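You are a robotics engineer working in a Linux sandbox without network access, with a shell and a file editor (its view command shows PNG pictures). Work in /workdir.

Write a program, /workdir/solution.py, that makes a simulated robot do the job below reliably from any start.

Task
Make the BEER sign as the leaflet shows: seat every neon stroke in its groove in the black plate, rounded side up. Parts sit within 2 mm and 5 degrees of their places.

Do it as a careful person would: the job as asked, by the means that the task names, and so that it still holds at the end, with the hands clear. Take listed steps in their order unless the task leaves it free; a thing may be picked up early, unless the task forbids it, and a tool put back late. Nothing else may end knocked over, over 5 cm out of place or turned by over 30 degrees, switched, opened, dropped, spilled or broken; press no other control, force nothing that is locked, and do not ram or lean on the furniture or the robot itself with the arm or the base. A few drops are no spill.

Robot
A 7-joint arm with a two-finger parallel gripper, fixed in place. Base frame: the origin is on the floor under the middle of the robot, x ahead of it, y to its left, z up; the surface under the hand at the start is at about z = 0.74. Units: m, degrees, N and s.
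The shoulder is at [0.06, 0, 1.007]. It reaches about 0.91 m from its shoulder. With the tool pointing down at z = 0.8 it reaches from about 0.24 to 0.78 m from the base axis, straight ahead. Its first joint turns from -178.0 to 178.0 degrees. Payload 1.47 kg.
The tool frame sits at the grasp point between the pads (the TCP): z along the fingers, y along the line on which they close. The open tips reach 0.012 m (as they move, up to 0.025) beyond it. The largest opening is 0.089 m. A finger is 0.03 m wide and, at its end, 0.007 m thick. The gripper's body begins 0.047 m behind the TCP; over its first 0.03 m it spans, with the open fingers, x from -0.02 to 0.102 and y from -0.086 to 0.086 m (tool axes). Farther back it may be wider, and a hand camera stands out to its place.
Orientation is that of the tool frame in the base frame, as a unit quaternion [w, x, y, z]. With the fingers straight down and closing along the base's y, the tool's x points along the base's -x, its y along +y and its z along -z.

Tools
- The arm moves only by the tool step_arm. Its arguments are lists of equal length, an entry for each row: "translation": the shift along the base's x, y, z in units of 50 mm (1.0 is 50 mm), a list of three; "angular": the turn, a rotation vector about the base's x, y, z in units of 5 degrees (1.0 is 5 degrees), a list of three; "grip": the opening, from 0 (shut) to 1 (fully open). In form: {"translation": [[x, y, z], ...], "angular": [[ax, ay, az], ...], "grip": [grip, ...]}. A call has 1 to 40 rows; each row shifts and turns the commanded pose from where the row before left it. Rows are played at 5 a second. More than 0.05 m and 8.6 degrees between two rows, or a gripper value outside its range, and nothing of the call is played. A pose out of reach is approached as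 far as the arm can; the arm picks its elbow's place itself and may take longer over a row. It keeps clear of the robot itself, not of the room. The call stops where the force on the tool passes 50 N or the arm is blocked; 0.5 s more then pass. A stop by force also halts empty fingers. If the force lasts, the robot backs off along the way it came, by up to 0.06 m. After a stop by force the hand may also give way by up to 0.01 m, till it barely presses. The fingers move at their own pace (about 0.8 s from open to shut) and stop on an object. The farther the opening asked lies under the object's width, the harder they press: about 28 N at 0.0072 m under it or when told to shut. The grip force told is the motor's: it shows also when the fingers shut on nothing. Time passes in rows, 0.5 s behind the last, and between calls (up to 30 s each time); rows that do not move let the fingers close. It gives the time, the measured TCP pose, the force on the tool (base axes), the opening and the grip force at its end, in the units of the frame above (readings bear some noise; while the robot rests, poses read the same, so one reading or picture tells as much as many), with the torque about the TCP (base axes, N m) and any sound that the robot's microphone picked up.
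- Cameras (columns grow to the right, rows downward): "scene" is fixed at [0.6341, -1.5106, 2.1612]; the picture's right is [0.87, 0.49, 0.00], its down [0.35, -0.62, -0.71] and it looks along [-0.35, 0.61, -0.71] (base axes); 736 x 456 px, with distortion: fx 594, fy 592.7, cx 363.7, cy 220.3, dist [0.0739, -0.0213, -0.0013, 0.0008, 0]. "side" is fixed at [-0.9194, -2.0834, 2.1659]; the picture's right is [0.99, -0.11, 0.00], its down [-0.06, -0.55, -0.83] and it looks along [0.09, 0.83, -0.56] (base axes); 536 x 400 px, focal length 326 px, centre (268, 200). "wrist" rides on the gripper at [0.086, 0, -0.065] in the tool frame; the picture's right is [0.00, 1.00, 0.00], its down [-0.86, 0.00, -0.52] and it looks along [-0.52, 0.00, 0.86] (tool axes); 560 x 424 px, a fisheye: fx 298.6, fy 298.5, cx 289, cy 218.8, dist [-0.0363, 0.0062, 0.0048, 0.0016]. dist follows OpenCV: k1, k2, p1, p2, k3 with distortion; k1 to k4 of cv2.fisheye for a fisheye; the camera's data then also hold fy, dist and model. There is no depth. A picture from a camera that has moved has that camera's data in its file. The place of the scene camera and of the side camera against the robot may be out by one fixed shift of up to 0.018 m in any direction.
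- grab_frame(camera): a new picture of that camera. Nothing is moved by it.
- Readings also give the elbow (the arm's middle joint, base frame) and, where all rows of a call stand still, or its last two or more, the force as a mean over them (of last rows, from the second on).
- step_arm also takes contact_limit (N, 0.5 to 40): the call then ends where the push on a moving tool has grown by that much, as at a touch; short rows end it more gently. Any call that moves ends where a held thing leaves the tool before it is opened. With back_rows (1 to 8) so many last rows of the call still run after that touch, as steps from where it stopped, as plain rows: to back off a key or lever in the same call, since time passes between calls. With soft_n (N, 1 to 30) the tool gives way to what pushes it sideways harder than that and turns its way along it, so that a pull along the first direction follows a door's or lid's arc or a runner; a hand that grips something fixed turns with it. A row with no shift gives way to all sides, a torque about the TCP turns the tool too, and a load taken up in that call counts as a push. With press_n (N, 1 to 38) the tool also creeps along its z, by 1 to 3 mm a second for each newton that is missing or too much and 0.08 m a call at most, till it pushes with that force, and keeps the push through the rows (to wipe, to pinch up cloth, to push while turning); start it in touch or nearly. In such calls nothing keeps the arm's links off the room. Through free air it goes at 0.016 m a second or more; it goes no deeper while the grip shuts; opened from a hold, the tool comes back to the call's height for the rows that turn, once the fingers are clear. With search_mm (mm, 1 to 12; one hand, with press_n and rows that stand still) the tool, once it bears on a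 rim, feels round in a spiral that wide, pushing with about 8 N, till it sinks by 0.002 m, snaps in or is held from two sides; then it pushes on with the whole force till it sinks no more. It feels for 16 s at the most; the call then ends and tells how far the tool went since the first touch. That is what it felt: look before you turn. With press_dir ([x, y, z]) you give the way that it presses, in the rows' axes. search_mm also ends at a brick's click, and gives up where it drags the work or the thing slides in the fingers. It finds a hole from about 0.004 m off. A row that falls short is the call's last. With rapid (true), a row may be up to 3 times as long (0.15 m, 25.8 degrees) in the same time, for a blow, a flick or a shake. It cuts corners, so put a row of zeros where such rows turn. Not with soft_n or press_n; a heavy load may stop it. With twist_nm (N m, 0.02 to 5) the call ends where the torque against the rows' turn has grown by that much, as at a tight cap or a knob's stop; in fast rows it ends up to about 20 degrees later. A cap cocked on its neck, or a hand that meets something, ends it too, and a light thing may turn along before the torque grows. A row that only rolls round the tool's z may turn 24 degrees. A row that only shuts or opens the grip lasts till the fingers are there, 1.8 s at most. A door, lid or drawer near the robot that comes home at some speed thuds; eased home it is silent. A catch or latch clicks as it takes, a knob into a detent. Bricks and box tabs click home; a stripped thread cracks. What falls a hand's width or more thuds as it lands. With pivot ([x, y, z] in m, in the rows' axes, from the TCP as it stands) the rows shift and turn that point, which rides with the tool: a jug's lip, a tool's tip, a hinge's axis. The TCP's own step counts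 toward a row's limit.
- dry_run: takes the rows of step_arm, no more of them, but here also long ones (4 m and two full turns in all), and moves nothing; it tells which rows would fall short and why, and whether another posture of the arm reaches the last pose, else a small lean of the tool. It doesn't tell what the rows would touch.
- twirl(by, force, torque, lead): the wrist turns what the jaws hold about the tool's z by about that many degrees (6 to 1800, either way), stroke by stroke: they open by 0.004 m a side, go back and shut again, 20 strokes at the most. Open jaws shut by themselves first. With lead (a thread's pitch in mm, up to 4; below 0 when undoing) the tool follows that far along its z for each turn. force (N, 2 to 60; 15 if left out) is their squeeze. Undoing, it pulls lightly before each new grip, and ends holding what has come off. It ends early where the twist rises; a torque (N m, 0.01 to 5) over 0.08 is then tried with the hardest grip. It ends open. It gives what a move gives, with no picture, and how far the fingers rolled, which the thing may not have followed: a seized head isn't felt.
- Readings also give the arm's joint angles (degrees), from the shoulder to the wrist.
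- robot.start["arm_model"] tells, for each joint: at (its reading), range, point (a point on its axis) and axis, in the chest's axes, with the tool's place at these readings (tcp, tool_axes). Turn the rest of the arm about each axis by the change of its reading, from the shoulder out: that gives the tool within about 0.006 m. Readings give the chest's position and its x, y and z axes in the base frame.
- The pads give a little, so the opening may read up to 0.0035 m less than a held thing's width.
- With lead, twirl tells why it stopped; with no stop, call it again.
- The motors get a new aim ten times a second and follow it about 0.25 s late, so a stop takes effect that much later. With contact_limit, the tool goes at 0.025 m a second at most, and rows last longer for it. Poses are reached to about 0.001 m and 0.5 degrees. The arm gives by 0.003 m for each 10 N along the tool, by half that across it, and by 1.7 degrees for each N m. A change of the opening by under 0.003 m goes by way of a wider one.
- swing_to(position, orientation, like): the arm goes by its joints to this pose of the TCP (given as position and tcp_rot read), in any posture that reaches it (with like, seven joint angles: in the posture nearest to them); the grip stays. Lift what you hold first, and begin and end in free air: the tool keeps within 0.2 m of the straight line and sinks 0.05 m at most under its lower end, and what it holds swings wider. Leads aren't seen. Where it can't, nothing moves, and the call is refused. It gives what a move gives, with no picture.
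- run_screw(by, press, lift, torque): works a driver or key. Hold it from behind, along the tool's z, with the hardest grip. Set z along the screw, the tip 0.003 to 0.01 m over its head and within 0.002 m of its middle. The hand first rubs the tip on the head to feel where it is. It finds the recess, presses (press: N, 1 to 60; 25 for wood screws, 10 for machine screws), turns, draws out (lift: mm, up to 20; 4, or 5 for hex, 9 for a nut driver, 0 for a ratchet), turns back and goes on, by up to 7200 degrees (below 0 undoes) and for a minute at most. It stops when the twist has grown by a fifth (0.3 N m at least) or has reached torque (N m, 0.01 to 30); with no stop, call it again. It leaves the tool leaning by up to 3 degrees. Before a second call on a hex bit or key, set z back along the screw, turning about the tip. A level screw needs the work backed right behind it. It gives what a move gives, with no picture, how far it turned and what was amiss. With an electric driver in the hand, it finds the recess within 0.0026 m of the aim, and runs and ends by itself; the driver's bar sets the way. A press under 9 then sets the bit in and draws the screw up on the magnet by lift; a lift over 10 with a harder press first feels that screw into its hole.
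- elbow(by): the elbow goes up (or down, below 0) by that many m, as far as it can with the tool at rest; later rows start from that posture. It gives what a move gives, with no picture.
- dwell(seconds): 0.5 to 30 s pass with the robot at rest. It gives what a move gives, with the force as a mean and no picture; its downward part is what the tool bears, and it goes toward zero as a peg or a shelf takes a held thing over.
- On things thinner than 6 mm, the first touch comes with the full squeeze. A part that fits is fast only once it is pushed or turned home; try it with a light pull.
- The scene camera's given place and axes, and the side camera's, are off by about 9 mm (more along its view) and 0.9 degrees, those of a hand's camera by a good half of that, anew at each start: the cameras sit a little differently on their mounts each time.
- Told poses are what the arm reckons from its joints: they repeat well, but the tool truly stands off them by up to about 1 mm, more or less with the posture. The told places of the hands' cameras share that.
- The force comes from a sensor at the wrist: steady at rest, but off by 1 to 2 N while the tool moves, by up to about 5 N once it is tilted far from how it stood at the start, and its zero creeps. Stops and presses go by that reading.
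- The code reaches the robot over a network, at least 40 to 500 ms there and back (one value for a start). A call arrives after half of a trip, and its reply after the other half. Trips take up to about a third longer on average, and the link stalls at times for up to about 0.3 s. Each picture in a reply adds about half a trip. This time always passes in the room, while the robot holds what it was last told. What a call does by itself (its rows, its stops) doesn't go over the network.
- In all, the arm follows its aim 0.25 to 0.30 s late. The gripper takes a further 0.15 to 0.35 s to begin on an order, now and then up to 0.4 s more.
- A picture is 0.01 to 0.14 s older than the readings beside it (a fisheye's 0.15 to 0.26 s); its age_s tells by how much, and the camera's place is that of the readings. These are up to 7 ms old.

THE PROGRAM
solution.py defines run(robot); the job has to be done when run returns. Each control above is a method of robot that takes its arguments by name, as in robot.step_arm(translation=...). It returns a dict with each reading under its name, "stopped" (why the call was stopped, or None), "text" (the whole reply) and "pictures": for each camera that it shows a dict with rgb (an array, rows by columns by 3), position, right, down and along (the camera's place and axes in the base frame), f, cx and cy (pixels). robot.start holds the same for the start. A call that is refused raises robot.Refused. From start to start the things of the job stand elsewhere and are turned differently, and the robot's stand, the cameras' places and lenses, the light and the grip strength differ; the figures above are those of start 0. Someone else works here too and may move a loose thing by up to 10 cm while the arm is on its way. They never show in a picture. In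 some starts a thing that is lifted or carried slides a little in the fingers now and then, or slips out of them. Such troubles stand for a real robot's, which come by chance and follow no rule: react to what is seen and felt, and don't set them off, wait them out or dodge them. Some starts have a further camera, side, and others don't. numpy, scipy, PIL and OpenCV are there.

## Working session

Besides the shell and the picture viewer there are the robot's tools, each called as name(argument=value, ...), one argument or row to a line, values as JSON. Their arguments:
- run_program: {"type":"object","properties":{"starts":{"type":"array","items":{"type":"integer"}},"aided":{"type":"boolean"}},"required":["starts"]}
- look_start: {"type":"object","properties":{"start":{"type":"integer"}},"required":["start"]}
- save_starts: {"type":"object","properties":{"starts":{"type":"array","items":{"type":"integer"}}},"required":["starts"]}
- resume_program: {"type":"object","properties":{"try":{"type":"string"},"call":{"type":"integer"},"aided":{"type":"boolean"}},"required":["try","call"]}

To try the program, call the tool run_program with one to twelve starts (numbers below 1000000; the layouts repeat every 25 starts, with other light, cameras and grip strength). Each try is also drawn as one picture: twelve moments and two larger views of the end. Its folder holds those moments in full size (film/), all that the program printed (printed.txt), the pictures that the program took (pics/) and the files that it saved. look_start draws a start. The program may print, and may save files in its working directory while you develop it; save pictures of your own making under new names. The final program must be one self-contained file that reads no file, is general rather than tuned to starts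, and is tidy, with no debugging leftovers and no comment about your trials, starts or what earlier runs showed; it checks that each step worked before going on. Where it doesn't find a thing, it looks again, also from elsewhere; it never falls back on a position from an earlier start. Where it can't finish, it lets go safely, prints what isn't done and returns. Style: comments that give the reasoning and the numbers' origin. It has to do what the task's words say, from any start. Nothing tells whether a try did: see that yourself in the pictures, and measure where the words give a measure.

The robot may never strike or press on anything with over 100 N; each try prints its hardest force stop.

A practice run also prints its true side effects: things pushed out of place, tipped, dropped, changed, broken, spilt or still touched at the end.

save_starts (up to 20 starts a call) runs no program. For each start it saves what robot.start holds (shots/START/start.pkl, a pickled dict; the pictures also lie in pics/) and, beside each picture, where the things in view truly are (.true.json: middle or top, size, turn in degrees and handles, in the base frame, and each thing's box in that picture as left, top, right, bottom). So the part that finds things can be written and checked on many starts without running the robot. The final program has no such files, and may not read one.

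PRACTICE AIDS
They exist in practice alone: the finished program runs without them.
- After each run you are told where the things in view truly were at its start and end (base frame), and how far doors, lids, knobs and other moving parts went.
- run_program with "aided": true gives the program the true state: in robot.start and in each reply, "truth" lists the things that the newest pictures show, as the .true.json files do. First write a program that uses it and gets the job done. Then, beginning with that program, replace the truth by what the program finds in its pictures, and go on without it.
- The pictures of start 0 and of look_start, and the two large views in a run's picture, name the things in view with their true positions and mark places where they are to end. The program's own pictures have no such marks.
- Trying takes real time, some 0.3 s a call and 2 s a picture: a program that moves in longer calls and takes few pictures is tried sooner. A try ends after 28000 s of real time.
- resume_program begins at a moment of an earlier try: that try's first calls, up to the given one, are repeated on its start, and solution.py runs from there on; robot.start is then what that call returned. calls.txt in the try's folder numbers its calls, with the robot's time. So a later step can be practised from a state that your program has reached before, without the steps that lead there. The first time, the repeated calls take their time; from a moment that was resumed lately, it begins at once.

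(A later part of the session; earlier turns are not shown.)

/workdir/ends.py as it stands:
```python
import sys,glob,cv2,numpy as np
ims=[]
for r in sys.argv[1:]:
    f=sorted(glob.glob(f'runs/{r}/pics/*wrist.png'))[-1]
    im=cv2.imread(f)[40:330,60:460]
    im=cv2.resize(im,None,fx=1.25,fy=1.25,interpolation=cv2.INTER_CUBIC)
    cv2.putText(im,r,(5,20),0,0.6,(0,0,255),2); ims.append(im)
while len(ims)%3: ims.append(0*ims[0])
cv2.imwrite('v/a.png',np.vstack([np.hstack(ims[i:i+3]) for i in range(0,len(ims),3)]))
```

```bash
cd /workdir && sed -n 1450,1910p solution.py
```

```text
        return arm.move(*room.route(arm, goal, load), rest=2, **options)

    def go(self, goal, *load, **options):
        if not self.travel(goal, *load, **options):
            raise Setback("the arm did not get there")

    def touch(self, goal, force):
        """Straight to goal until the push has grown by force; how far over goal that ended."""
        self.arm.push(goal, contact_limit=force)
        return self.over(goal)

    def over(self, goal):
        return self.arm.tool[2, 3] - goal[2, 3]

    def lean(self, depth):
        """Aim so far under where the tool is, which sets how hard it bears down."""
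        self.arm.push(raised(self.arm.aim, self.over(self.arm.aim) - depth), rest=1)

    def release(self, opening):
        """Open the fingers and draw them up clear of all strokes."""
        arm = self.arm
        arm.holding = False
        arm.set_grip(opening)
        tips = arm.tool[2, 3] - tip_depth(0) - self.room.table[2, 3]
        arm.move(raised(arm.aim, max(CARRY_HEIGHT + 5 - tips, 20)), step=10)

    def let_go(self):
        """After a setback: lower what is still held until it stands, and free the hand."""
        if self.arm.holding:
            self.arm.holding = False
            self.touch(raised(self.arm.aim, -60), 4)
        self.release(self.arm.opening + 4)

    # Looking

    def look_at(self, point, distance, turn=0.0, slant=0.0):
        """A list with a picture of the point; an empty one if the hand has no room to take it."""
        tool = self.room.viewpoint(point, distance, turn, slant)
        if tool is None:
            return []
        self.travel(tool, grip=0)
        return [self.camera.look()]

    def sight_plate(self):
        """Rough poses of the plate: from the first picture, then from looks all over the front."""
        top = TABLE_HEIGHT + PLATE_TOP
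        yield spot_plate(self.camera.view(self.robot.start["pictures"]["wrist"]), top)
        for way in (0, 50, -50, 100, -100):
            self.arm.face(way)
            yield spot_plate(self.camera.look(), top)

    def find_plate(self):
        """Find the plate and, on it, the camera's true mount."""
        arm, camera = self.arm, self.camera
        for plate in self.sight_plate():
            if plate is None:
                continue
            way = bearing(plate[:3, 3] - SHOULDER)
            arm.face(way)
            arm.move(camera_over(plate[:3, 3], 300, way, 25), grip=0, rest=6)
            views = [camera.look()]
            plate = spot_plate(views[0], plate[2, 3])
            if plate is None:
                continue
            middle = plate[:3, 3]
            way = bearing(middle - SHOULDER)
            for turn, out, height, lean in CALIBRATION:
                point = middle + out * heading(way + turn)
                arm.move(camera_over(point, height, way + turn, lean), rest=2)
                views.append(camera.look())
            plate, support = calibrate(camera, views, plate)
            if support > 0.55:      # a true fit has about 0.9
                break
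        else:
            raise Setback("the black plate was not found")
        # Pictures from above leave the height open by about 1, so feel it between line and arc.
        felt = []
        for y in (97, -97):
            point = moved(plate, [0, y, 0])
            tool = Room(plate).fingertips_on(point, bearing(plate[:3, 0]), arm.aim)
            if tool is not None:
                arm.move(raised(tool, 25), raised(tool, 6))
                felt.append(self.touch(raised(tool, -8), 4) - 8)
                arm.move(raised(tool, 35))
        rise = np.mean([height for height in felt if abs(height) < 4] or [0])
        camera.mount = inv(views[1].told) @ raised(views[1].eye, rise)
        self.room = Room(raised(plate, rise))

    def find_leaflet(self):
        """The pictures taken to find the leaflet, which the hand must keep off."""
        room, views = self.room, []
        for x in (0, -120, 120):
            for view in self.look_at(moved(room.table, [x, 170, 0]), 320):
                views.append(view)
                score, leaflet = spot_leaflet(view, room.table)
                if score > 15:      # its edge scores 30 to 40
                    room.leaflet = leaflet
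                    return views
        return views

    def inspect(self, stroke):
        """The stroke as it shows close up, from above and from both sides; or None."""
        across = bearing(stroke.pose[:3, 0]) + 90 - bearing(stroke.middle - SHOULDER)
        left, right = sorted(np.clip(wrap(across + turn), -140, 140) for turn in (0, 180))
        views = []
        # The last two stand in for sides that are out of reach.
        for turn, slant in ((left, 35), ((left + right) / 2, 10), (right, 35), (40, 20), (-40, 20)):
            if len(views) < 3:
                views += self.look_at(stroke.middle, 160 + stroke.shape.length / 6, turn, slant)
        return fit_stroke(views, stroke, self.room) if views else None

    def find_again(self, stroke):
        stroke = self.inspect(stroke)
        if stroke is None:
            raise Setback("the stroke is not where it was put")
        self.room.loose.append(stroke)

    def check_seated(self, top):
        """Take strokes off the done list that are neither seen nor felt in their grooves."""
        for groove, stroke in list(self.room.seated.items()):
            if not top.shows(stroke):
                self.look_at(stroke.middle, 160)
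                if not self.press(stroke):
                    del self.room.seated[groove]

    def survey(self):
        """Look over the whole table and bring all that is known of it up to date."""
        room = self.room
        views = self.look_at(room.plate[:3, 3], 300)
        if views and self.surveys:
            rough = spot_plate(views[0], room.plate[2, 3])
            guesses = [room.plate] + ([] if rough is None else [rough, rough @ HALF_TURN])
            fit = fit_plate(views[0], guesses, room.strokes)
            if fit.support > 0.5:
                room.follow_plate(fit.pose)
        views += self.find_leaflet()
        # Glare or a neighbour may hide a stroke from one place, so each survey takes others.
        aside = (0, 45, -45)[self.surveys % 3]
        for x, y in SURVEY:
            views += self.look_at(moved(room.table, [x + aside, y, 0]), 320)
        top = TopView(views, room)
        room.reels, room.loose = top.reels, [stroke for stroke in room.loose if top.shows(stroke)]
        self.check_seated(top)
        missing = [groove.shape for groove in GROOVES]
        for stroke in room.strokes:
            missing.remove(stroke.shape)
        for match, stroke in top.new_strokes(missing, room.strokes)[:len(missing) + 3]:
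            # The kit is laid out standing; what turns up later may have fallen.
            doubtful = self.surveys or match < GOOD_MATCH or room.headroom(stroke.core) < 3
            if doubtful and stroke.shape in missing:
                stroke = self.inspect(stroke)
            if stroke and stroke.shape in missing:
                missing.remove(stroke.shape)
                room.loose.append(stroke)
        self.surveys += 1

    # Handling

    def pick(self, stroke, grasp):
        arm, shape = self.arm, stroke.shape
        self.go(stroke.pose @ grasp.tool @ pose(z=-45), grip=grasp.opening)
        view = self.camera.look()
        fit = Fit([view], [view.clear], stroke.pose, EDGES[shape], shape.colour,
                  (4, 4, 0.05, 0.05, 0.05, 6), (8, 5, 3, 2), 2.0, inv(stroke.posture))
        # Only its end tells if it has been moved lengthways.
        end_shows = end_support(shape, fit) >= 0.3
        if fit.support < 0.5 * stroke.support or not (end_shows or stroke.inspected):
            raise Setback("the stroke is not where it was")
        if not self.room.on_plate(stroke.core):     # there, a neighbour's edges may mislead
            stroke.pose = fit.pose
        tool = stroke.pose @ grasp.tool
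        arm.move(pose(*17 * (stroke.pose @ grasp.pads)[:3, 2]) @ tool)
        if self.touch(tool, 5) > 2.5:
            raise Setback("the fingers met something")
        # A bow held across its diagonal touches at two points and may spring out: give it 8 N.
        gentle = shape is BOW and grasp.width > BOW_WIDTH
        arm.set_grip(max(0.0, grasp.width - (3.7 if gentle else 16)))
        # A stroke that leans on another is taken for a lying one, and is narrower.
        if not (6 if stroke.lying else grasp.width - 3) < arm.opening < grasp.width + 3:
            raise Setback("the fingers did not shut on the stroke")
        # The pads centre the stroke sideways; along them it stays where it stood.
        short = (inv(tool) @ arm.tool)[:3, 3]
        self.held, arm.holding = inv(tool @ pose(short[0], 0, short[2])) @ stroke.pose, True

    def carry(self, stroke, place):
        """Lift the held stroke and take it over a place; a long one higher, as its ends may sag."""
        arm, shape = self.arm, stroke.shape
        height = self.room.table[2, 3] + CARRY_HEIGHT + shape.length / 40
        lift = max(height - Stroke(shape, arm.tool @ self.held).bottom, 5)
        arm.move(raised(arm.aim, lift), step=10)
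        self.go(raised(place, height - Stroke(shape, place).bottom) @ inv(self.held),
                moved(self.held, shape.line[::10]), step=20)

    def set_aside(self, stroke, groove):
        """Set the held stroke down on a free part of the table, or else where it came from."""
        opening = round(self.arm.opening) + 9
        spot = self.room.free_spot(stroke, self.held, opening, groove)
        stroke = Stroke(stroke.shape, stroke.pose if spot is None else spot)
        self.carry(stroke, stroke.pose)
        self.touch(raised(stroke.pose @ inv(self.held), -6), 4)
        self.release(opening)
        return stroke

    def stand_up(self, stroke, grasp, place):
        """Turn a stroke that is held on its side into one that is held upright.

        It is laid on the plate's edge and eased over it, foot first. In the drop of 10 it turns on
        to its foot, 5 to 10 from the edge, and the outer finger keeps it from turning farther. Just
        its round top then stands over the plate, so the tips go right down to that to pinch it.
        """
        arm, tool = self.arm, raised(place @ grasp.tool, -1)
        self.carry(stroke, place)
        self.touch(raised(place @ inv(self.held), -3), 3)
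        arm.holding = False
        arm.set_grip(HEIGHT + 5)
        beyond = pose(*-10.5 * place[:3, 2]) @ tool
        arm.push(tool, beyond, raised(beyond, -1.5), step=1, rest=2)
        arm.set_grip(0)
        if abs(arm.opening - WIDTH) > 2:
            raise Setback("the stroke did not come to stand")
        stroke = Stroke(stroke.shape, place @ inv(LYING) @ pose(0, 10.5, -10))
        self.held, arm.holding = inv(arm.tool) @ stroke.pose, True
        return stroke

    def nudge(self, start, end):
        """Bring the shut fingers down to start and push on to end."""
        self.go(raised(start, 35), grip=0)
        if self.touch(start, 4) > 2:
            raise Setback("the fingers met something")
        self.touch(end, 5)
        short = (end - self.arm.tool)[:2, 3]
        self.arm.move(raised(self.arm.aim, 35), step=10)
        if norm(short) > 8:
            raise Setback("the stroke did not give way")

    def is_round_on_top(self, stroke):
        """Feel a standing stroke, as it looks much the same upside down.

        With the tips 3 to 4 under its top, a light pinch reads under 7 on the round side and the
        full 8 on the foot. Any deeper, both read 8; any higher or harder, the pads slide off.
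        """
        arm, (centre, along, _) = self.arm, stroke.shape.stations(1.0)
        i = 3 if stroke.shape is BOW else len(centre) // 2
        tool = self.room.fingertips_on(moved(stroke.pose, centre[i] + HEIGHT * UP),
                                       bearing(stroke.pose[:3, :3] @ along[i]), arm.aim)
        if tool is None:
            return True
        self.go(raised(tool, 18), grip=0)
        height = self.touch(raised(tool, -6), 2) - 6
        if abs(height) > 3.5:
            raise Setback("the stroke is not where it was put")
        arm.move(raised(tool, 4), grip=WIDTH + 10, rest=3)
        pinch = raised(tool, height - 3.55)
        for _ in range(8):
            arm.move(raised(pinch, 2), pinch, step=2)
            if abs(self.over(pinch)) < 0.42:
                break
        arm.set_grip(WIDTH - 2.5)
        width = arm.opening
        self.release(WIDTH + 10)
        if width > WIDTH + 0.5:
            raise Setback("the stroke is not where it was put")
        return width < WIDTH - 0.5

    def tip_over(self, stroke):
        """Tip over a stroke that stands upside down, by a push of the fingertips above its middle.

        A straight one falls on its side. A bow is first stood on its ends, and falls on its foot.
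        """
        room = self.room
        if stroke.shape is BOW:
            grasp, frame, place = room.upending(stroke)
            self.pick(stroke, grasp)
            self.carry(stroke, place)
            self.touch(raised(place @ inv(self.held), -4), 2)
            self.release(grasp.opening)
            self.arm.move(raised(self.arm.aim, 25))
            tips, fallen = 28, frame @ pose(x=-HEIGHT - BOW_LEG, rz=180)
        else:
            place, tips = room.open_side(stroke), 10.5
            frame = place @ pose(y=WIDTH / 2, rz=90)
            fallen = place @ pose(y=-(WIDTH + HEIGHT) / 2)
        point = moved(frame, [FINGER_HALF + 6, 0, tips])
        start = room.fingertips_on(point, bearing(frame[:3, 1]), self.arm.aim)
        if start is None:
            raise Setback("the fingers have no room at the stroke")
        self.nudge(start, pose(*-31 * frame[:3, 0]) @ start)
        return Stroke(stroke.shape, fallen)

    def steer(self, goal, ends):
        """Come down to goal until the stroke's ends lie true: friction leaves up to 1 each time."""
        for attempt in range(6):
            self.arm.move(raised(goal, 2), goal, step=3)
            miss = (moved(self.arm.tool, ends) - moved(goal, ends))[:, :2]
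            if norm(miss, axis=1).max() < 0.3 + 0.06 * attempt + norm(ends, axis=1).max() / 600:
                break

    def take_aim(self, stroke, grasp, seat):
        """The tool pose that seats the held stroke (seat is in the plate's frame); or None.

        The stroke is stood on the plate beside its groove. That levels it in the fingers, and one
        picture then shows both at the same depth, so the camera's errors cancel.
        """
        arm, room, shape = self.arm, self.room, stroke.shape
        rest = room.beside(stroke, grasp, room.plate @ seat) @ inv(self.held)
        arm.move(raised(rest, arm.aim[2, 3] - rest[2, 3]))
        arm.push(raised(rest, -3), step=4, contact_limit=14)
        self.lean(1.0)
        if self.over(rest) > 4:     # it stands on something, or has nearly slid out of the pads
            return None
        view = self.camera.look()
        plate = fit_plate(view, [room.plate], [Stroke(shape, view.tool @ self.held), *room.strokes])
        if plate.support < 0.4:
            return None
        guess = level(inv(plate.pose) @ view.tool @ self.held, grasp)
        fit = fit_in_hand(view, shape, grasp, plate.pose @ raised(guess, -guess[2, 3]), 8)
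        self.held = inv(view.tool) @ level(fit.pose, grasp)
        room.follow_plate(plate.pose)
        return plate.pose @ seat @ inv(self.held)

    def push_in(self, stroke, grasp, goal):
        """Push the held stroke into its groove; True if it went down to the floor.

        No push is much over 10 N, as the plate starts to slide on its mat from about 20.
        """
        arm, ends = self.arm, moved(self.held, stroke.shape.line[[0, -1]])
        arm.move(raised(arm.aim, 4))
        self.steer(raised(goal, GROOVE_DEPTH + 1.5), ends)
        arm.push(raised(goal, 1.8))
        if self.over(goal) > 3.2:
            # It is on the rim: rub it lengthways, sideways and round until its lead-in catches.
            turn = np.degrees(2.0 / norm(ends, axis=1).max())
            shifts = [pose(x=2), pose(x=-2), pose(y=1.5), pose(y=-1.5),
                      pose(rz=turn), pose(rz=-turn), pose()]
            top, pads = self.over(goal) - 1.5, self.held @ grasp.pads
            arm.push(*[raised(goal @ pads @ shift @ inv(pads), top - k / 6)
                       for k, shift in enumerate(shifts)], step=1.5)
            if self.over(goal) > 3.2:
                return False
        # Where the push reaches its limit, the hand then gives way by about 2.
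        unstopped = arm.push(raised(goal, -3), contact_limit=12)
        return self.over(goal) < (1.2 if unstopped else 2.8)

    def seat(self, stroke, grasp, seat):
        """Carry the held stroke to its seat and leave it there. False if it is still held."""
        room, shape = self.room, stroke.shape
        self.carry(stroke, seat)
        seat = inv(room.plate) @ seat
        # Before coming down among the others: has it slid in the fingers, has the plate moved?
        view = self.camera.look()
        fit = fit_in_hand(view, shape, grasp, view.tool @ self.held, 12)
        plate = fit_plate(view, [room.plate], [Stroke(shape, fit.pose), *room.strokes])
        if fit.support < 0.25 or plate.support < 0.4:
            return False
        self.held = inv(view.tool) @ level(fit.pose, grasp)
        room.follow_plate(plate.pose)
        for _ in range(3):
            goal = self.take_aim(stroke, grasp, seat)
            if goal is None:
                break
            if self.push_in(stroke, grasp, goal):
                self.lean(0.3)
                self.release(grasp.width + 5)
                stroke.pose = room.plate @ seat
                return True
            self.arm.move(raised(goal, GROOVE_DEPTH + 8), step=10)
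        return False

    def press(self, stroke):
        """Press a stroke home with the shut fingertips; True if it is felt to be down all along."""
        arm, shape = self.arm, stroke.shape
        centre, along, _ = shape.stations(1.0)
        for i in ([len(centre) // 2] if shape.length < 60 else [14, -15]):
            tool = self.room.fingertips_on(moved(stroke.pose, centre[i] + HEIGHT * UP),
                                           bearing(stroke.pose[:3, :3] @ along[i]), arm.aim)
            if tool is None:
                continue
            arm.move(raised(tool, 9), grip=0, rest=3)
            height = self.touch(raised(tool, -7), 8) - 7
            arm.move(raised(tool, 10))
            # A seated stroke feels 0.4 low, give or take the arm's 1; one on the rim 3 to 5 high.
            if not -2.6 < height < 1.4:
                return False
        return True

    # The order of work

    def fill(self, groove):
        """One step towards filling a groove: seat a stroke in it, or make one ready for that."""
        room = self.room
        stroke, grasp, seat = room.next_move(groove)
        own = room.groove_for(stroke, groove)
        # A stroke that had to be looked for may have tumbled, unless it is as broad as an arc.
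        tumbled = stroke.inspected and stroke.shape is not ARC
        room.forget(stroke)     # after a setback it has to be found anew
        if grasp is None:
            start, end, stroke.pose = seat
            self.nudge(start, end)
            self.find_again(stroke)
            return
        room.tried.append(grasp)
        self.pick(stroke, grasp)
        if seat is not None and stroke.lying:
            stroke = self.stand_up(stroke, grasp, seat)
        elif seat is not None and own is groove and not tumbled:
            if not self.seat(stroke, grasp, seat):
                self.set_aside(stroke, own)
                raise Setback("the stroke did not go in")
            if not self.press(stroke):
                raise Setback("the stroke is not down in its groove")
            room.seated[groove], room.tried = stroke, []
            return
        stroke = self.set_aside(stroke, own)
        room.tried.remove(grasp)
        if stroke.lying:
            self.find_again(stroke)
        elif tumbled and not self.is_round_on_top(stroke):
            self.find_again(self.tip_over(stroke))
        else:
            room.loose.append(stroke)

    def work(self):
        self.find_plate()
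        room, known, setbacks = self.room, False, 0
        for _ in range(2):      # a second round for what the last look finds amiss
            tries = dict.fromkeys(GROOVES, 0)
            while left := [g for g in GROOVES if g not in room.seated and tries[g] < TRIES]:
                groove = left[0]
                try:
                    if not known:
                        self.survey()
                    known = True
                    self.fill(groove)
                    tries[groove] += 1
                except Setback as setback:
                    print(f"{groove.name}: {setback}; looking again")
                    self.let_go()
                    tries[groove] += 2
                    known, setbacks = False, setbacks + 1
                    if setbacks == SETBACKS:
                        raise
            halves = moved(room.plate, [(-80, 0, 0), (80, 0, 0)])
            views = [view for point in halves for view in self.look_at(point, 320)]
            self.check_seated(TopView(views, room))
            if len(room.seated) == len(GROOVES):
                return
            known = False


def run(robot):
    job = Job(robot)
    try:
        job.work()
    except (Setback, robot.Refused) as trouble:
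        print(f"Stopped: {trouble}")
        if job.room:
            job.let_go()
    left = [groove.name for groove in GROOVES if not job.room or groove not in job.room.seated]
    print("Not done: " + ", ".join(left) if left else "All 18 strokes are seated.")
```

```bash
cd /workdir && python3 ends.py 034_start200 034_start201 034_start202 034_start203 034_start204 034_start205 034_start206 034_start207 034_start209 034_start212
```

```text
(no output)
```

View /workdir/v/a.png

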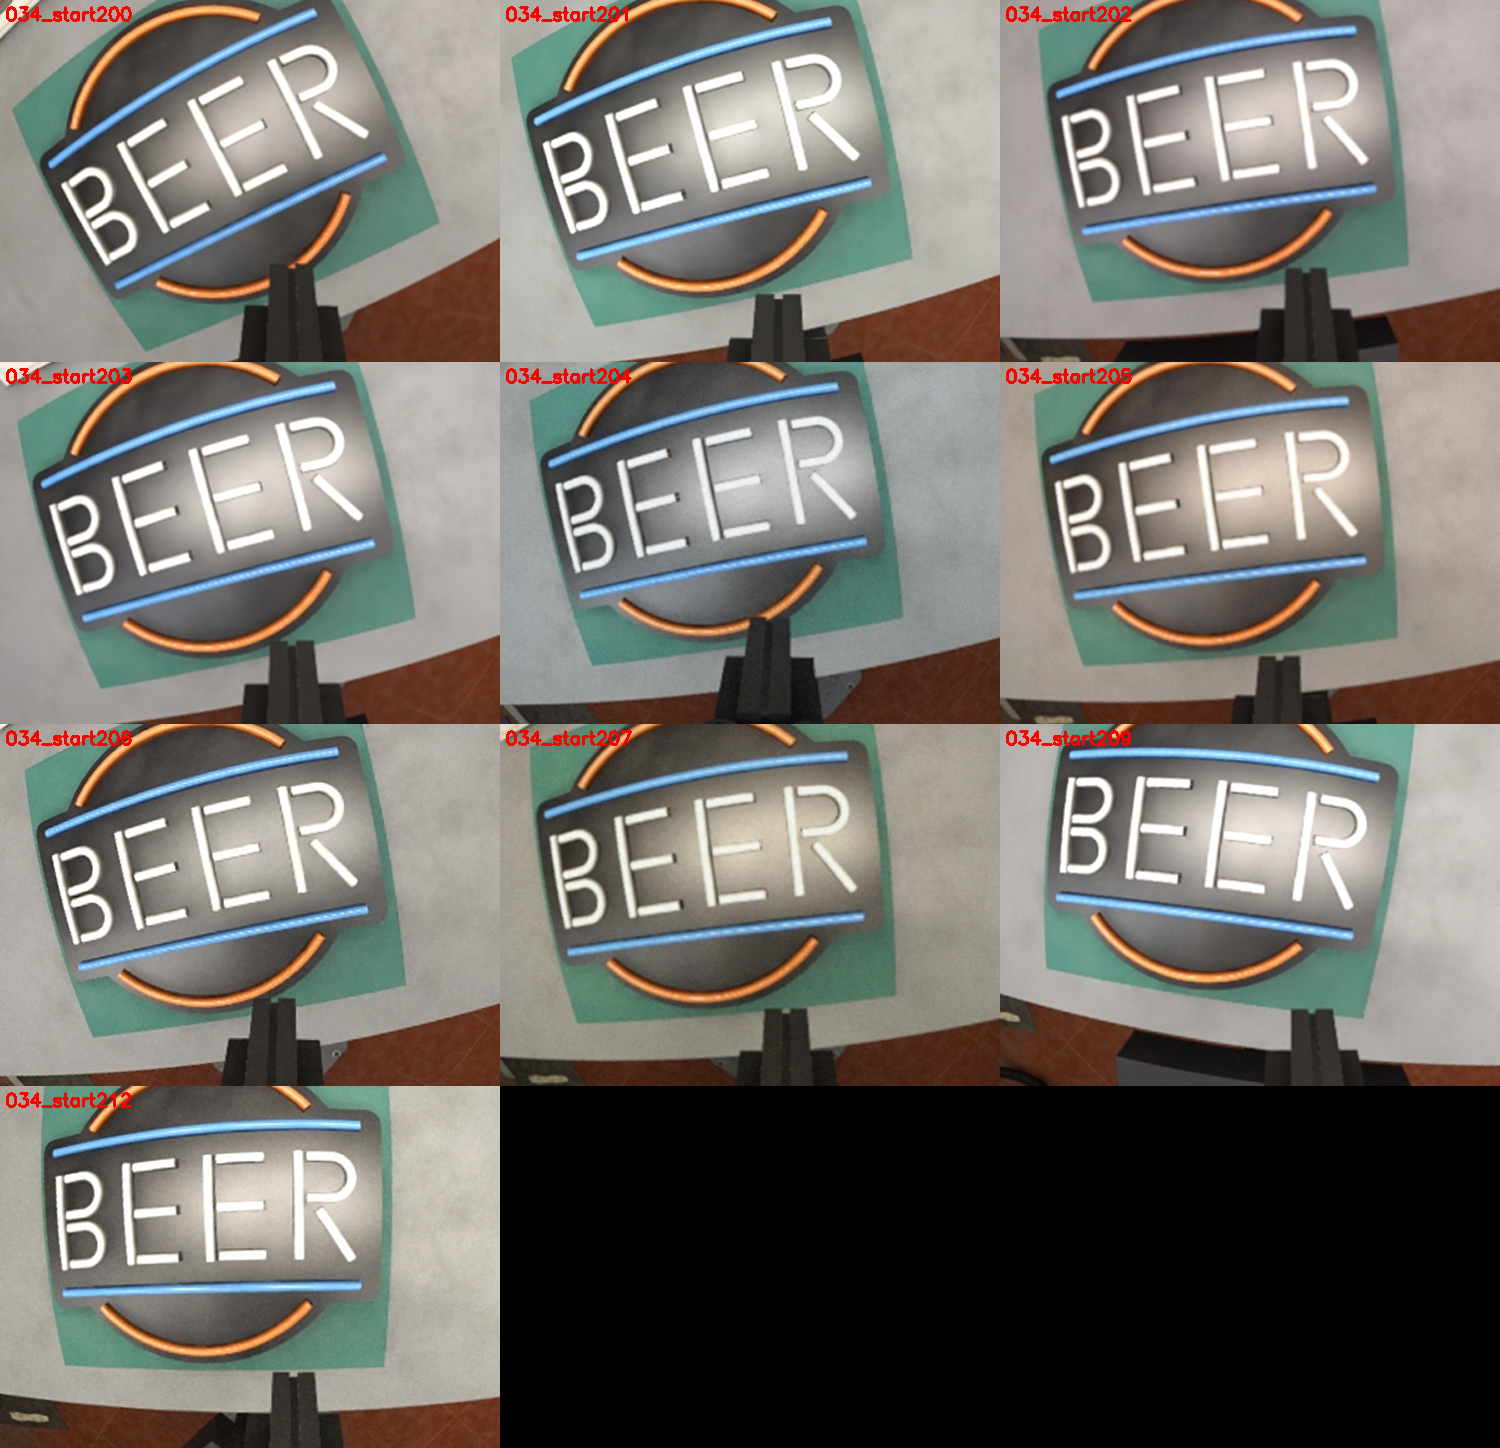

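run_program(
  starts=[15,16,17,18,19,20,21,22,23,24],
  aided=false,
)

```text
start 15: the program ran to its end; ended at 908 s after 516 calls; force stops 0; side effects: none; picture: runs/035_start15/film.png
truly, at the start (base frame, m): white neon upright middle [0.333, 0.459, 0.748], turned -48.0 degrees; white neon upright middle [0.386, 0.376, 0.748], turned 90.0 degrees; white neon upright middle [0.689, 0.318, 0.748], turned -46.0 degrees; white neon upright middle [0.319, 0.357, 0.748], turned -135.0 degrees; white neon bow middle [0.442, 0.368, 0.748], turned -86.0 degrees; white neon bow middle [0.51, 0.328, 0.748], turned 108.0 degrees; white neon bow middle [0.407, -0.306, 0.748], turned -67.0 degrees; short white neon bar middle [0.281, -0.235, 0.748], turned 179.0 degrees; short white neon bar middle [0.616, -0.233, 0.748], turned -40.0 degrees; short white neon bar middle [0.407, -0.229, 0.748], turned -81.0 degrees; short white neon bar middle [0.334, -0.276, 0.748], turned -172.0 degrees; short white neon bar middle [0.371, -0.381, 0.748], turned 114.0 degrees; short white neon bar middle [0.492, -0.251, 0.748], turned 99.0 degrees; white neon leg middle [0.303, -0.443, 0.748], turned -37.0 degrees; long blue neon line middle [0.493, 0.236, 0.748], turned 3.0 degrees; long blue neon line middle [0.429, -0.178, 0.748], turned 1.0 degrees
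truly, at the end (base frame, m): white neon upright middle [0.461, -0.058, 0.755], turned -180.0 degrees; white neon upright middle [0.461, 0.09, 0.755], turned 0.0 degrees; white neon upright middle [0.461, 0.016, 0.755], turned 0.0 degrees; white neon upright middle [0.461, 0.164, 0.755], turned -180.0 degrees; white neon bow middle [0.484, -0.086, 0.755], turned -90.0 degrees; white neon bow middle [0.437, 0.136, 0.755], turned -90.0 degrees; white neon bow middle [0.483, 0.136, 0.755], turned -90.0 degrees; short white neon bar middle [0.501, -0.01, 0.755], turned 90.0 degrees; short white neon bar middle [0.46, 0.064, 0.755], turned 90.0 degrees; short white neon bar middle [0.419, 0.064, 0.755], turned 90.0 degrees; short white neon bar middle [0.42, -0.011, 0.755], turned 90.0 degrees; short white neon bar middle [0.501, 0.064, 0.755], turned -90.0 degrees; short white neon bar middle [0.46, -0.011, 0.755], turned 90.0 degrees; white neon leg middle [0.436, -0.089, 0.755], turned 34.0 degrees; long blue neon line middle [0.529, 0.03, 0.755], turned 90.0 degrees; long blue neon line middle [0.391, 0.03, 0.755], turned 90.0 degrees
All 18 strokes are seated.

start 16: the program ran to its end; ended at 939 s after 537 calls; force stops 0; side effects: none; picture: runs/035_start16/film.png
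truly, at the start (base frame, m): white neon upright middle [0.269, 0.106, 0.748], turned -97.0 degrees; white neon upright middle [0.538, 0.314, 0.748], turned -72.0 degrees; white neon upright middle [0.398, 0.311, 0.748], turned 31.0 degrees; white neon upright middle [0.512, 0.527, 0.748], turned -42.0 degrees; white neon bow middle [0.612, 0.297, 0.748], turned -149.0 degrees; white neon bow middle [0.651, 0.395, 0.748], turned 166.0 degrees; white neon bow middle [0.77, -0.218, 0.748], turned 115.0 degrees; short white neon bar middle [0.595, -0.424, 0.748], turned -146.0 degrees; short white neon bar middle [0.558, -0.276, 0.748], turned -91.0 degrees; short white neon bar middle [0.472, -0.288, 0.748], turned 40.0 degrees; short white neon bar middle [0.66, -0.195, 0.748], turned 160.0 degrees; short white neon bar middle [0.653, -0.115, 0.748], turned -9.0 degrees; short white neon bar middle [0.637, -0.308, 0.748], turned -144.0 degrees; white neon leg middle [0.549, -0.486, 0.748], turned -129.0 degrees; long blue neon line middle [0.504, 0.243, 0.748], turned 2.0 degrees; long blue neon line middle [0.442, -0.213, 0.748], turned -5.0 degrees
truly, at the end (base frame, m): white neon upright middle [0.46, 0.09, 0.755], turned -180.0 degrees; white neon upright middle [0.46, 0.016, 0.755], turned 180.0 degrees; white neon upright middle [0.46, 0.164, 0.755], turned 0.0 degrees; white neon upright middle [0.461, -0.058, 0.755], turned 0.0 degrees; white neon bow middle [0.484, 0.137, 0.755], turned -90.0 degrees; white neon bow middle [0.437, 0.136, 0.755], turned -90.0 degrees; white neon bow middle [0.484, -0.086, 0.755], turned -91.0 degrees; short white neon bar middle [0.501, -0.011, 0.755], turned 90.0 degrees; short white neon bar middle [0.46, 0.063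, 0.755], turned 90.0 degrees; short white neon bar middle [0.46, -0.011, 0.755], turned -90.0 degrees; short white neon bar middle [0.501, 0.064, 0.755], turned -90.0 degrees; short white neon bar middle [0.42, -0.01, 0.755], turned 90.0 degrees; short white neon bar middle [0.419, 0.063, 0.755], turned -90.0 degrees; white neon leg middle [0.435, -0.089, 0.755], turned 34.0 degrees; long blue neon line middle [0.391, 0.03, 0.755], turned 90.0 degrees; long blue neon line middle [0.529, 0.03, 0.755], turned 90.0 degrees
All 18 strokes are seated.

start 17: the program ran to its end; ended at 1115 s after 672 calls; force stops 0; side effects: none; picture: runs/035_start17/film.png
truly, at the start (base frame, m): white neon upright middle [0.33, 0.486, 0.748], turned 0.0 degrees; white neon upright middle [0.292, 0.331, 0.748], turned -111.0 degrees; white neon upright middle [0.445, 0.622, 0.748], turned -160.0 degrees; white neon upright middle [0.56, 0.602, 0.748], turned -28.0 degrees; white neon bow middle [0.641, 0.229, 0.748], turned -95.0 degrees; white neon bow middle [0.57, 0.418, 0.748], turned -162.0 degrees; white neon bow middle [0.706, -0.175, 0.748], turned 41.0 degrees; short white neon bar middle [0.651, 0.071, 0.748], turned 75.0 degrees; short white neon bar middle [0.379, -0.162, 0.748], turned 167.0 degrees; short white neon bar middle [0.631, -0.205, 0.748], turned -135.0 degrees; short white neon bar middle [0.329, -0.186, 0.748], turned 73.0 degrees; short white neon bar middle [0.293, -0.018, 0.748], turned -102.0 degrees; short white neon bar middle [0.61, -0.345, 0.748], turned 169.0 degrees; white neon leg middle [0.43, -0.238, 0.748], turned 0.0 degrees; long blue neon line middle [0.49, 0.362, 0.748], turned 178.0 degrees; long blue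 neon line middle [0.429, -0.455, 0.748], turned 8.0 degrees
truly, at the end (base frame, m): white neon upright middle [0.461, 0.141, 0.755], turned 0.0 degrees; white neon upright middle [0.461, 0.214, 0.755], turned -180.0 degrees; white neon upright middle [0.46, 0.066, 0.755], turned -180.0 degrees; white neon upright middle [0.461, -0.007, 0.755], turned 0.0 degrees; white neon bow middle [0.484, 0.187, 0.755], turned -90.0 degrees; white neon bow middle [0.484, -0.036, 0.755], turned -90.0 degrees; white neon bow middle [0.437, 0.186, 0.755], turned -91.0 degrees; short white neon bar middle [0.501, 0.04, 0.755], turned 90.0 degrees; short white neon bar middle [0.501, 0.114, 0.755], turned -90.0 degrees; short white neon bar middle [0.42, 0.114, 0.755], turned -90.0 degrees; short white neon bar middle [0.46, 0.04, 0.755], turned -90.0 degrees; short white neon bar middle [0.42, 0.039, 0.755], turned -90.0 degrees; short white neon bar middle [0.46, 0.114, 0.755], turned -90.0 degrees; white neon leg middle [0.436, -0.039, 0.755], turned 34.0 degrees; long blue neon line middle [0.529, 0.081, 0.755], turned -90.0 degrees; long blue neon line middle [0.392, 0.08, 0.755], turned 90.0 degrees
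upright of the R: the stroke is not where it was; looking again
upright of the R: the stroke is not where it was; looking again
upright of the R: the stroke is not where it was; looking again
upright of the R: the stroke is not where it was; looking again
All 18 strokes are seated.

start 18: the program ran to its end; ended at 883 s after 524 calls; force stops 0; side effects: none; picture: runs/035_start18/film.png
truly, at the start (base frame, m): white neon upright middle [0.32, 0.134, 0.748], turned -95.0 degrees; white neon upright middle [0.409, 0.371, 0.748], turned -56.0 degrees; white neon upright middle [0.571, 0.34, 0.748], turned 180.0 degrees; white neon upright middle [0.677, 0.285, 0.748], turned -25.0 degrees; white neon bow middle [0.709, 0.399, 0.748], turned 80.0 degrees; white neon bow middle [0.782, 0.321, 0.748], turned -118.0 degrees; white neon bow middle [0.45, -0.368, 0.748], turned -134.0 degrees; short white neon bar middle [0.754, -0.228, 0.748], turned -165.0 degrees; short white neon bar middle [0.666, -0.286, 0.748], turned 137.0 degrees; short white neon bar middle [0.36, -0.316, 0.748], turned 39.0 degrees; short white neon bar middle [0.391, -0.25, 0.748], turned 123.0 degrees; short white neon bar middle [0.438, -0.233, 0.748], turned -66.0 degrees; short white neon bar middle [0.684, -0.329, 0.748], turned -172.0 degrees; white neon leg middle [0.599, -0.289, 0.748], turned 80.0 degrees; long blue neon line middle [0.476, 0.242, 0.748], turned -6.0 degrees; long blue neon line middle [0.506, -0.184, 0.748], turned -3.0 degrees
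truly, at the end (base frame, m): white neon upright middle [0.511, 0.09, 0.755], turned -180.0 degrees; white neon upright middle [0.511, 0.016, 0.755], turned -180.0 degrees; white neon upright middle [0.511, 0.164, 0.755], turned -180.0 degrees; white neon upright middle [0.51, -0.058, 0.755], turned -180.0 degrees; white neon bow middle [0.487, 0.136, 0.755], turned -90.0 degrees; white neon bow middle [0.534, -0.085, 0.755], turned -90.0 degrees; white neon bow middle [0.534, 0.137, 0.755], turned -90.0 degrees; short white neon bar middle [0.469, -0.011, 0.755], turned -90.0 degrees; short white neon bar middle [0.551, 0.063, 0.755], turned -90.0 degrees; short white neon bar middle [0.51, -0.011, 0.755], turned -90.0 degrees; short white neon bar middle [0.51, 0.064, 0.755], turned -90.0 degrees; short white neon bar middle [0.469, 0.063, 0.755], turned 90.0 degrees; short white neon bar middle [0.551, -0.011, 0.755], turned 90.0 degrees; white neon leg middle [0.486, -0.089, 0.755], turned -146.0 degrees; long blue neon line middle [0.442, 0.03, 0.755], turned 90.0 degrees; long blue neon line middle [0.579, 0.031, 0.755], turned 90.0 degrees
All 18 strokes are seated.

start 19: the program ran to its end; ended at 1472 s after 848 calls; force stops 0; side effects: none; picture: runs/035_start19/film.png
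truly, at the start (base frame, m): white neon upright middle [0.299, 0.352, 0.748], turned -104.0 degrees; white neon upright middle [0.372, 0.336, 0.748], turned -122.0 degrees; white neon upright middle [0.339, 0.451, 0.748], turned -11.0 degrees; white neon upright middle [0.279, 0.187, 0.748], turned -112.0 degrees; white neon bow middle [0.577, 0.296, 0.748], turned 75.0 degrees; white neon bow middle [0.749, 0.277, 0.748], turned -96.0 degrees; white neon bow middle [0.666, -0.306, 0.748], turned 123.0 degrees; short white neon bar middle [0.462, -0.301, 0.748], turned 32.0 degrees; short white neon bar middle [0.41, -0.377, 0.748], turned 60.0 degrees; short white neon bar middle [0.283, -0.004, 0.748], turned -100.0 degrees; short white neon bar middle [0.519, -0.291, 0.748], turned 137.0 degrees; short white neon bar middle [0.647, -0.392, 0.748], turned 88.0 degrees; short white neon bar middle [0.367, -0.383, 0.748], turned -102.0 degrees; white neon leg middle [0.552, -0.385, 0.748], turned 157.0 degrees; long blue neon line middle [0.458, 0.191, 0.748], turned 0.0 degrees; long blue neon line middle [0.43, -0.235, 0.748], turned 174.0 degrees
truly, at the end (base frame, m): white neon upright middle [0.46, 0.04, 0.755], turned -180.0 degrees; white neon upright middle [0.461, 0.114, 0.755], turned -180.0 degrees; white neon upright middle [0.461, -0.108, 0.755], turned 0.0 degrees; white neon upright middle [0.461, -0.034, 0.755], turned -180.0 degrees; white neon bow middle [0.484, -0.136, 0.755], turned -90.0 degrees; white neon bow middle [0.749, 0.277, 0.748], turned -96.0 degrees; white neon bow middle [0.484, 0.087, 0.755], turned -90.0 degrees; short white neon bar middle [0.46, -0.061, 0.755], turned -90.0 degrees; short white neon bar middle [0.501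, -0.061, 0.755], turned 90.0 degrees; short white neon bar middle [0.419, -0.061, 0.755], turned 90.0 degrees; short white neon bar middle [0.501, 0.013, 0.755], turned -90.0 degrees; short white neon bar middle [0.419, 0.014, 0.755], turned -90.0 degrees; short white neon bar middle [0.46, 0.013, 0.755], turned 90.0 degrees; white neon leg middle [0.436, -0.139, 0.755], turned -146.0 degrees; long blue neon line middle [0.529, -0.02, 0.755], turned -90.0 degrees; long blue neon line middle [0.391, -0.02, 0.755], turned 90.0 degrees
lower bow of the B: the stroke slipped out of the fingers; looking again
lower bow of the B: the stroke is not where it was; looking again
lower bow of the B: no stroke for it is in sight; looking again
lower bow of the B: no stroke for it is in sight; looking again
lower bow of the B: no stroke for it is in sight; looking again
lower bow of the B: no stroke for it is in sight; looking again
lower bow of the B: no stroke for it is in sight; looking again
lower bow of the B: no stroke for it is in sight; looking again
lower bow of the B: no stroke for it is in sight; looking again
Not done: lower bow of the B

start 20: the program ran to its end; ended at 912 s after 552 calls; force stops 1, the hardest at 50 N; side effects: none; picture: runs/035_start20/film.png
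truly, at the start (base frame, m): white neon upright middle [0.253, 0.545, 0.748], turned 24.0 degrees; white neon upright middle [0.191, 0.483, 0.748], turned -74.0 degrees; white neon upright middle [0.133, 0.578, 0.748], turned 67.0 degrees; white neon upright middle [0.229, 0.643, 0.748], turned -71.0 degrees; white neon bow middle [0.413, 0.692, 0.748], turned -147.0 degrees; white neon bow middle [0.252, 0.747, 0.748], turned -169.0 degrees; white neon bow middle [0.699, 0.223, 0.748], turned 47.0 degrees; short white neon bar middle [0.466, 0.001, 0.748], turned 84.0 degrees; short white neon bar middle [0.509, 0.052, 0.748], turned -160.0 degrees; short white neon bar middle [0.533, 0.003, 0.748], turned -16.0 degrees; short white neon bar middle [0.358, 0.105, 0.748], turned -96.0 degrees; short white neon bar middle [0.692, 0.136, 0.748], turned -134.0 degrees; short white neon bar middle [0.609, 0.001, 0.748], turned 31.0 degrees; white neon leg middle [0.781, 0.225, 0.748], turned -123.0 degrees; long blue neon line middle [0.307, 0.5, 0.748], turned 47.0 degrees; long blue neon line middle [0.564, 0.156, 0.748], turned 44.0 degrees
truly, at the end (base frame, m): white neon upright middle [0.473, 0.249, 0.755], turned 45.0 degrees; white neon upright middle [0.368, 0.354, 0.755], turned -135.0 degrees; white neon upright middle [0.316, 0.406, 0.755], turned 45.0 degrees; white neon upright middle [0.421, 0.301, 0.755], turned -135.0 degrees; white neon bow middle [0.319, 0.369, 0.755], turned -45.0 degrees; white neon bow middle [0.509, 0.246, 0.755], turned -45.0 degrees; white neon bow middle [0.352, 0.403, 0.755], turned -45.0 degrees; short white neon bar middle [0.41, 0.254, 0.755], turned 135.0 degrees; short white neon bar middle [0.416, 0.364,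 0.755], turned -45.0 degrees; short white neon bar middle [0.387, 0.335, 0.755], turned 135.0 degrees; short white neon bar middle [0.439, 0.283, 0.755], turned 135.0 degrees; short white neon bar middle [0.468, 0.311, 0.755], turned 135.0 degrees; short white neon bar middle [0.358, 0.306, 0.755], turned 135.0 degrees; white neon leg middle [0.477, 0.209, 0.755], turned 79.0 degrees; long blue neon line middle [0.459, 0.36, 0.755], turned -45.0 degrees; long blue neon line middle [0.361, 0.263, 0.755], turned -45.0 degrees
All 18 strokes are seated.

start 21: the program ran to its end; ended at 895 s after 523 calls; force stops 0; side effects: none; picture: runs/035_start21/film.png
truly, at the start (base frame, m): white neon upright middle [0.056, 0.548, 0.748], turned -44.0 degrees; white neon upright middle [0.116, 0.612, 0.748], turned 22.0 degrees; white neon upright middle [0.276, 0.673, 0.748], turned 148.0 degrees; white neon upright middle [0.144, 0.492, 0.748], turned 178.0 degrees; white neon bow middle [0.013, 0.675, 0.748], turned -80.0 degrees; white neon bow middle [0.233, 0.615, 0.748], turned -152.0 degrees; white neon bow middle [0.608, 0.261, 0.748], turned 69.0 degrees; short white neon bar middle [0.277, 0.18, 0.748], turned -86.0 degrees; short white neon bar middle [0.745, 0.213, 0.748], turned 106.0 degrees; short white neon bar middle [0.692, 0.316, 0.748], turned -35.0 degrees; short white neon bar middle [0.579, 0.18, 0.748], turned -12.0 degrees; short white neon bar middle [0.45, 0.044, 0.748], turned -111.0 degrees; short white neon bar middle [0.246, 0.229, 0.748], turned -13.0 degrees; white neon leg middle [0.75, 0.103, 0.748], turned 131.0 degrees; long blue neon line middle [-0.013, 0.508, 0.748], turned -36.0 degrees; long blue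 neon line middle [0.481, 0.241, 0.748], turned -134.0 degrees
truly, at the end (base frame, m): white neon upright middle [0.245, 0.477, 0.755], turned -135.0 degrees; white neon upright middle [0.297, 0.425, 0.755], turned 45.0 degrees; white neon upright middle [0.35, 0.372, 0.755], turned 45.0 degrees; white neon upright middle [0.402, 0.32, 0.755], turned -135.0 degrees; white neon bow middle [0.281, 0.474, 0.755], turned -45.0 degrees; white neon bow middle [0.438, 0.317, 0.755], turned -45.0 degrees; white neon bow middle [0.248, 0.441, 0.755], turned -45.0 degrees; short white neon bar middle [0.315, 0.406, 0.755], turned -45.0 degrees; short white neon bar middle [0.339, 0.324, 0.755], turned 135.0 degrees; short white neon bar middle [0.288, 0.376, 0.755], turned 135.0 degrees; short white neon bar middle [0.345, 0.435, 0.755], turned 135.0 degrees; short white neon bar middle [0.369, 0.353, 0.755], turned -45.0 degrees; short white neon bar middle [0.397, 0.383, 0.755], turned 135.0 degrees; white neon leg middle [0.406, 0.281, 0.755], turned -101.0 degrees; long blue neon line middle [0.291, 0.333, 0.755], turned -45.0 degrees; long blue neon line middle [0.388, 0.431, 0.755], turned -45.0 degrees
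All 18 strokes are seated.

start 22: the program ran to its end; ended at 2631 s after 1082 calls; force stops 0; side effects: none; picture: runs/035_start22/film.png
truly, at the start (base frame, m): white neon upright middle [0.545, 0.344, 0.748], turned -106.0 degrees; white neon upright middle [0.352, 0.491, 0.748], turned 143.0 degrees; white neon upright middle [0.556, 0.253, 0.748], turned -13.0 degrees; white neon upright middle [0.33, 0.243, 0.748], turned 93.0 degrees; white neon bow middle [0.609, 0.389, 0.748], turned -100.0 degrees; white neon bow middle [0.331, 0.396, 0.748], turned -99.0 degrees; white neon bow middle [0.601, -0.298, 0.748], turned 115.0 degrees; short white neon bar middle [0.754, -0.3, 0.748], turned 43.0 degrees; short white neon bar middle [0.67, -0.304, 0.748], turned 137.0 degrees; short white neon bar middle [0.529, -0.43, 0.748], turned 71.0 degrees; short white neon bar middle [0.602, -0.457, 0.748], turned -99.0 degrees; short white neon bar middle [0.319, -0.247, 0.748], turned -50.0 degrees; short white neon bar middle [0.481, -0.288, 0.748], turned 7.0 degrees; white neon leg middle [0.464, -0.383, 0.748], turned 126.0 degrees; long blue neon line middle [0.522, 0.176, 0.748], turned -2.0 degrees; long blue neon line middle [0.523, -0.243, 0.748], turned -3.0 degrees
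truly, at the end (base frame, m): white neon upright middle [0.461, 0.114, 0.755], turned 180.0 degrees; white neon upright middle [0.461, -0.108, 0.755], turned 0.0 degrees; white neon upright middle [0.461, 0.04, 0.755], turned 0.0 degrees; white neon upright middle [0.475, -0.208, 0.748], turned -7.0 degrees; white neon bow middle [0.484, -0.135, 0.755], turned -90.0 degrees; white neon bow middle [0.484, 0.087, 0.755], turned -90.0 degrees; white neon bow middle [0.436, 0.086, 0.755], turned -90.0 degrees; short white neon bar middle [0.419, -0.061, 0.755], turned -90.0 degrees; short white neon bar middle [0.46, 0.013, 0.755], turned -90.0 degrees; short white neon bar middle [0.46, -0.06, 0.755], turned 90.0 degrees; short white neon bar middle [0.501, -0.06, 0.755], turned -90.0 degrees; short white neon bar middle [0.501, 0.014, 0.755], turned 90.0 degrees; short white neon bar middle [0.419, 0.014, 0.755], turned 90.0 degrees; white neon leg middle [0.435, -0.139, 0.755], turned -146.0 degrees; long blue neon line middle [0.529, -0.019, 0.755], turned -90.0 degrees; long blue neon line middle [0.391, -0.021, 0.755], turned -90.0 degrees
upper orange arc: the stroke slipped out of the fingers; looking again
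upright of the second E: the stroke is not where it was; looking again
upper orange arc: the stroke slipped out of the fingers; looking again
upper orange arc: the stroke slipped out of the fingers; looking again
upper orange arc: the stroke did not go in; looking again
Not done: upright of the second E

start 23: the program ran to its end; ended at 1016 s after 612 calls; force stops 0; side effects: none; picture: runs/035_start23/film.png
truly, at the start (base frame, m): white neon upright middle [0.328, 0.39, 0.748], turned -111.0 degrees; white neon upright middle [0.419, 0.402, 0.748], turned -63.0 degrees; white neon upright middle [0.661, 0.422, 0.748], turned -90.0 degrees; white neon upright middle [0.482, 0.379, 0.748], turned 103.0 degrees; white neon bow middle [0.601, 0.35, 0.748], turned -61.0 degrees; white neon bow middle [0.586, 0.448, 0.748], turned -110.0 degrees; white neon bow middle [0.431, -0.218, 0.748], turned 157.0 degrees; short white neon bar middle [0.595, -0.179, 0.748], turned -64.0 degrees; short white neon bar middle [0.328, -0.247, 0.748], turned -134.0 degrees; short white neon bar middle [0.524, -0.197, 0.748], turned -34.0 degrees; short white neon bar middle [0.523, -0.266, 0.748], turned 15.0 degrees; short white neon bar middle [0.308, -0.141, 0.748], turned -85.0 degrees; short white neon bar middle [0.711, -0.217, 0.748], turned -154.0 degrees; white neon leg middle [0.544, -0.395, 0.748], turned 41.0 degrees; long blue neon line middle [0.454, 0.29, 0.748], turned -179.0 degrees; long blue neon line middle [0.486, -0.128, 0.748], turned -5.0 degrees
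truly, at the end (base frame, m): white neon upright middle [0.461, 0.14, 0.755], turned -180.0 degrees; white neon upright middle [0.461, 0.066, 0.755], turned 180.0 degrees; white neon upright middle [0.461, -0.007, 0.755], turned -180.0 degrees; white neon upright middle [0.461, 0.214, 0.755], turned 0.0 degrees; white neon bow middle [0.437, 0.186, 0.755], turned -90.0 degrees; white neon bow middle [0.484, -0.035, 0.755], turned -90.0 degrees; white neon bow middle [0.484, 0.187, 0.755], turned -90.0 degrees; short white neon bar middle [0.46, 0.114, 0.755], turned 90.0 degrees; short white neon bar middle [0.419, 0.039, 0.755], turned -90.0 degrees; short white neon bar middle [0.501, 0.114, 0.755], turned 90.0 degrees; short white neon bar middle [0.419, 0.113, 0.755], turned 90.0 degrees; short white neon bar middle [0.46, 0.039, 0.755], turned 90.0 degrees; short white neon bar middle [0.501, 0.039, 0.755], turned -90.0 degrees; white neon leg middle [0.435, -0.038, 0.755], turned 34.0 degrees; long blue neon line middle [0.391, 0.081, 0.755], turned -90.0 degrees; long blue neon line middle [0.529, 0.08, 0.755], turned 90.0 degrees
upright of the B: the stroke slipped out of the fingers; looking again
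upright of the first E: the stroke slipped out of the fingers; looking again
All 18 strokes are seated.

start 24: the program ran to its end; ended at 967 s after 605 calls; force stops 0; side effects: none; picture: runs/035_start24/film.png
truly, at the start (base frame, m): white neon upright middle [0.528, -0.065, 0.748], turned 157.0 degrees; white neon upright middle [0.83, -0.018, 0.748], turned -141.0 degrees; white neon upright middle [0.745, -0.232, 0.748], turned 38.0 degrees; white neon upright middle [0.597, 0.029, 0.748], turned -113.0 degrees; white neon bow middle [0.617, -0.114, 0.748], turned -124.0 degrees; white neon bow middle [0.666, -0.017, 0.748], turned -161.0 degrees; white neon bow middle [0.08, -0.541, 0.748], turned -55.0 degrees; short white neon bar middle [0.521, -0.544, 0.748], turned 20.0 degrees; short white neon bar middle [0.022, -0.657, 0.748], turned 118.0 degrees; short white neon bar middle [0.156, -0.623, 0.748], turned 141.0 degrees; short white neon bar middle [0.324, -0.713, 0.748], turned -114.0 degrees; short white neon bar middle [0.406, -0.64, 0.748], turned -31.0 degrees; short white neon bar middle [0.132, -0.441, 0.748], turned 91.0 degrees; long blue neon line middle [0.617, -0.214, 0.748], turned -44.0 degrees; long blue neon line middle [0.318, -0.495, 0.748], turned -45.0 degrees; orange neon arc middle [0.888, -0.113, 0.748], turned 41.0 degrees
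truly, at the end (base frame, m): white neon upright middle [0.548, -0.245, 0.755], turned 135.0 degrees; white neon upright middle [0.391, -0.402, 0.755], turned 135.0 degrees; white neon upright middle [0.443, -0.35, 0.755], turned -45.0 degrees; white neon upright middle [0.496, -0.298, 0.755], turned 135.0 degrees; white neon bow middle [0.388, -0.438, 0.755], turned -135.0 degrees; white neon bow middle [0.545, -0.281, 0.755], turned -135.0 degrees; white neon bow middle [0.511, -0.248, 0.755], turned -135.0 degrees; short white neon bar middle [0.453, -0.398, 0.755], turned 45.0 degrees; short white neon bar middle [0.476, -0.316, 0.755], turned -135.0 degrees; short white neon bar middle [0.447, -0.287, 0.755], turned -135.0 degrees; short white neon bar middle [0.395, -0.339, 0.755], turned -135.0 degrees; short white neon bar middle [0.424, -0.369, 0.755], turned -135.0 degrees; short white neon bar middle [0.505, -0.345, 0.755], turned -135.0 degrees; white neon leg middle [0.351, -0.406, 0.755], turned 169.0 degrees; long blue neon line middle [0.404, -0.291, 0.755], turned 45.0 degrees; long blue neon line middle [0.501, -0.389, 0.755], turned 45.0 degrees
top bar of the first E: the stroke is not where it was; looking again
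All 18 strokes are seated.
```

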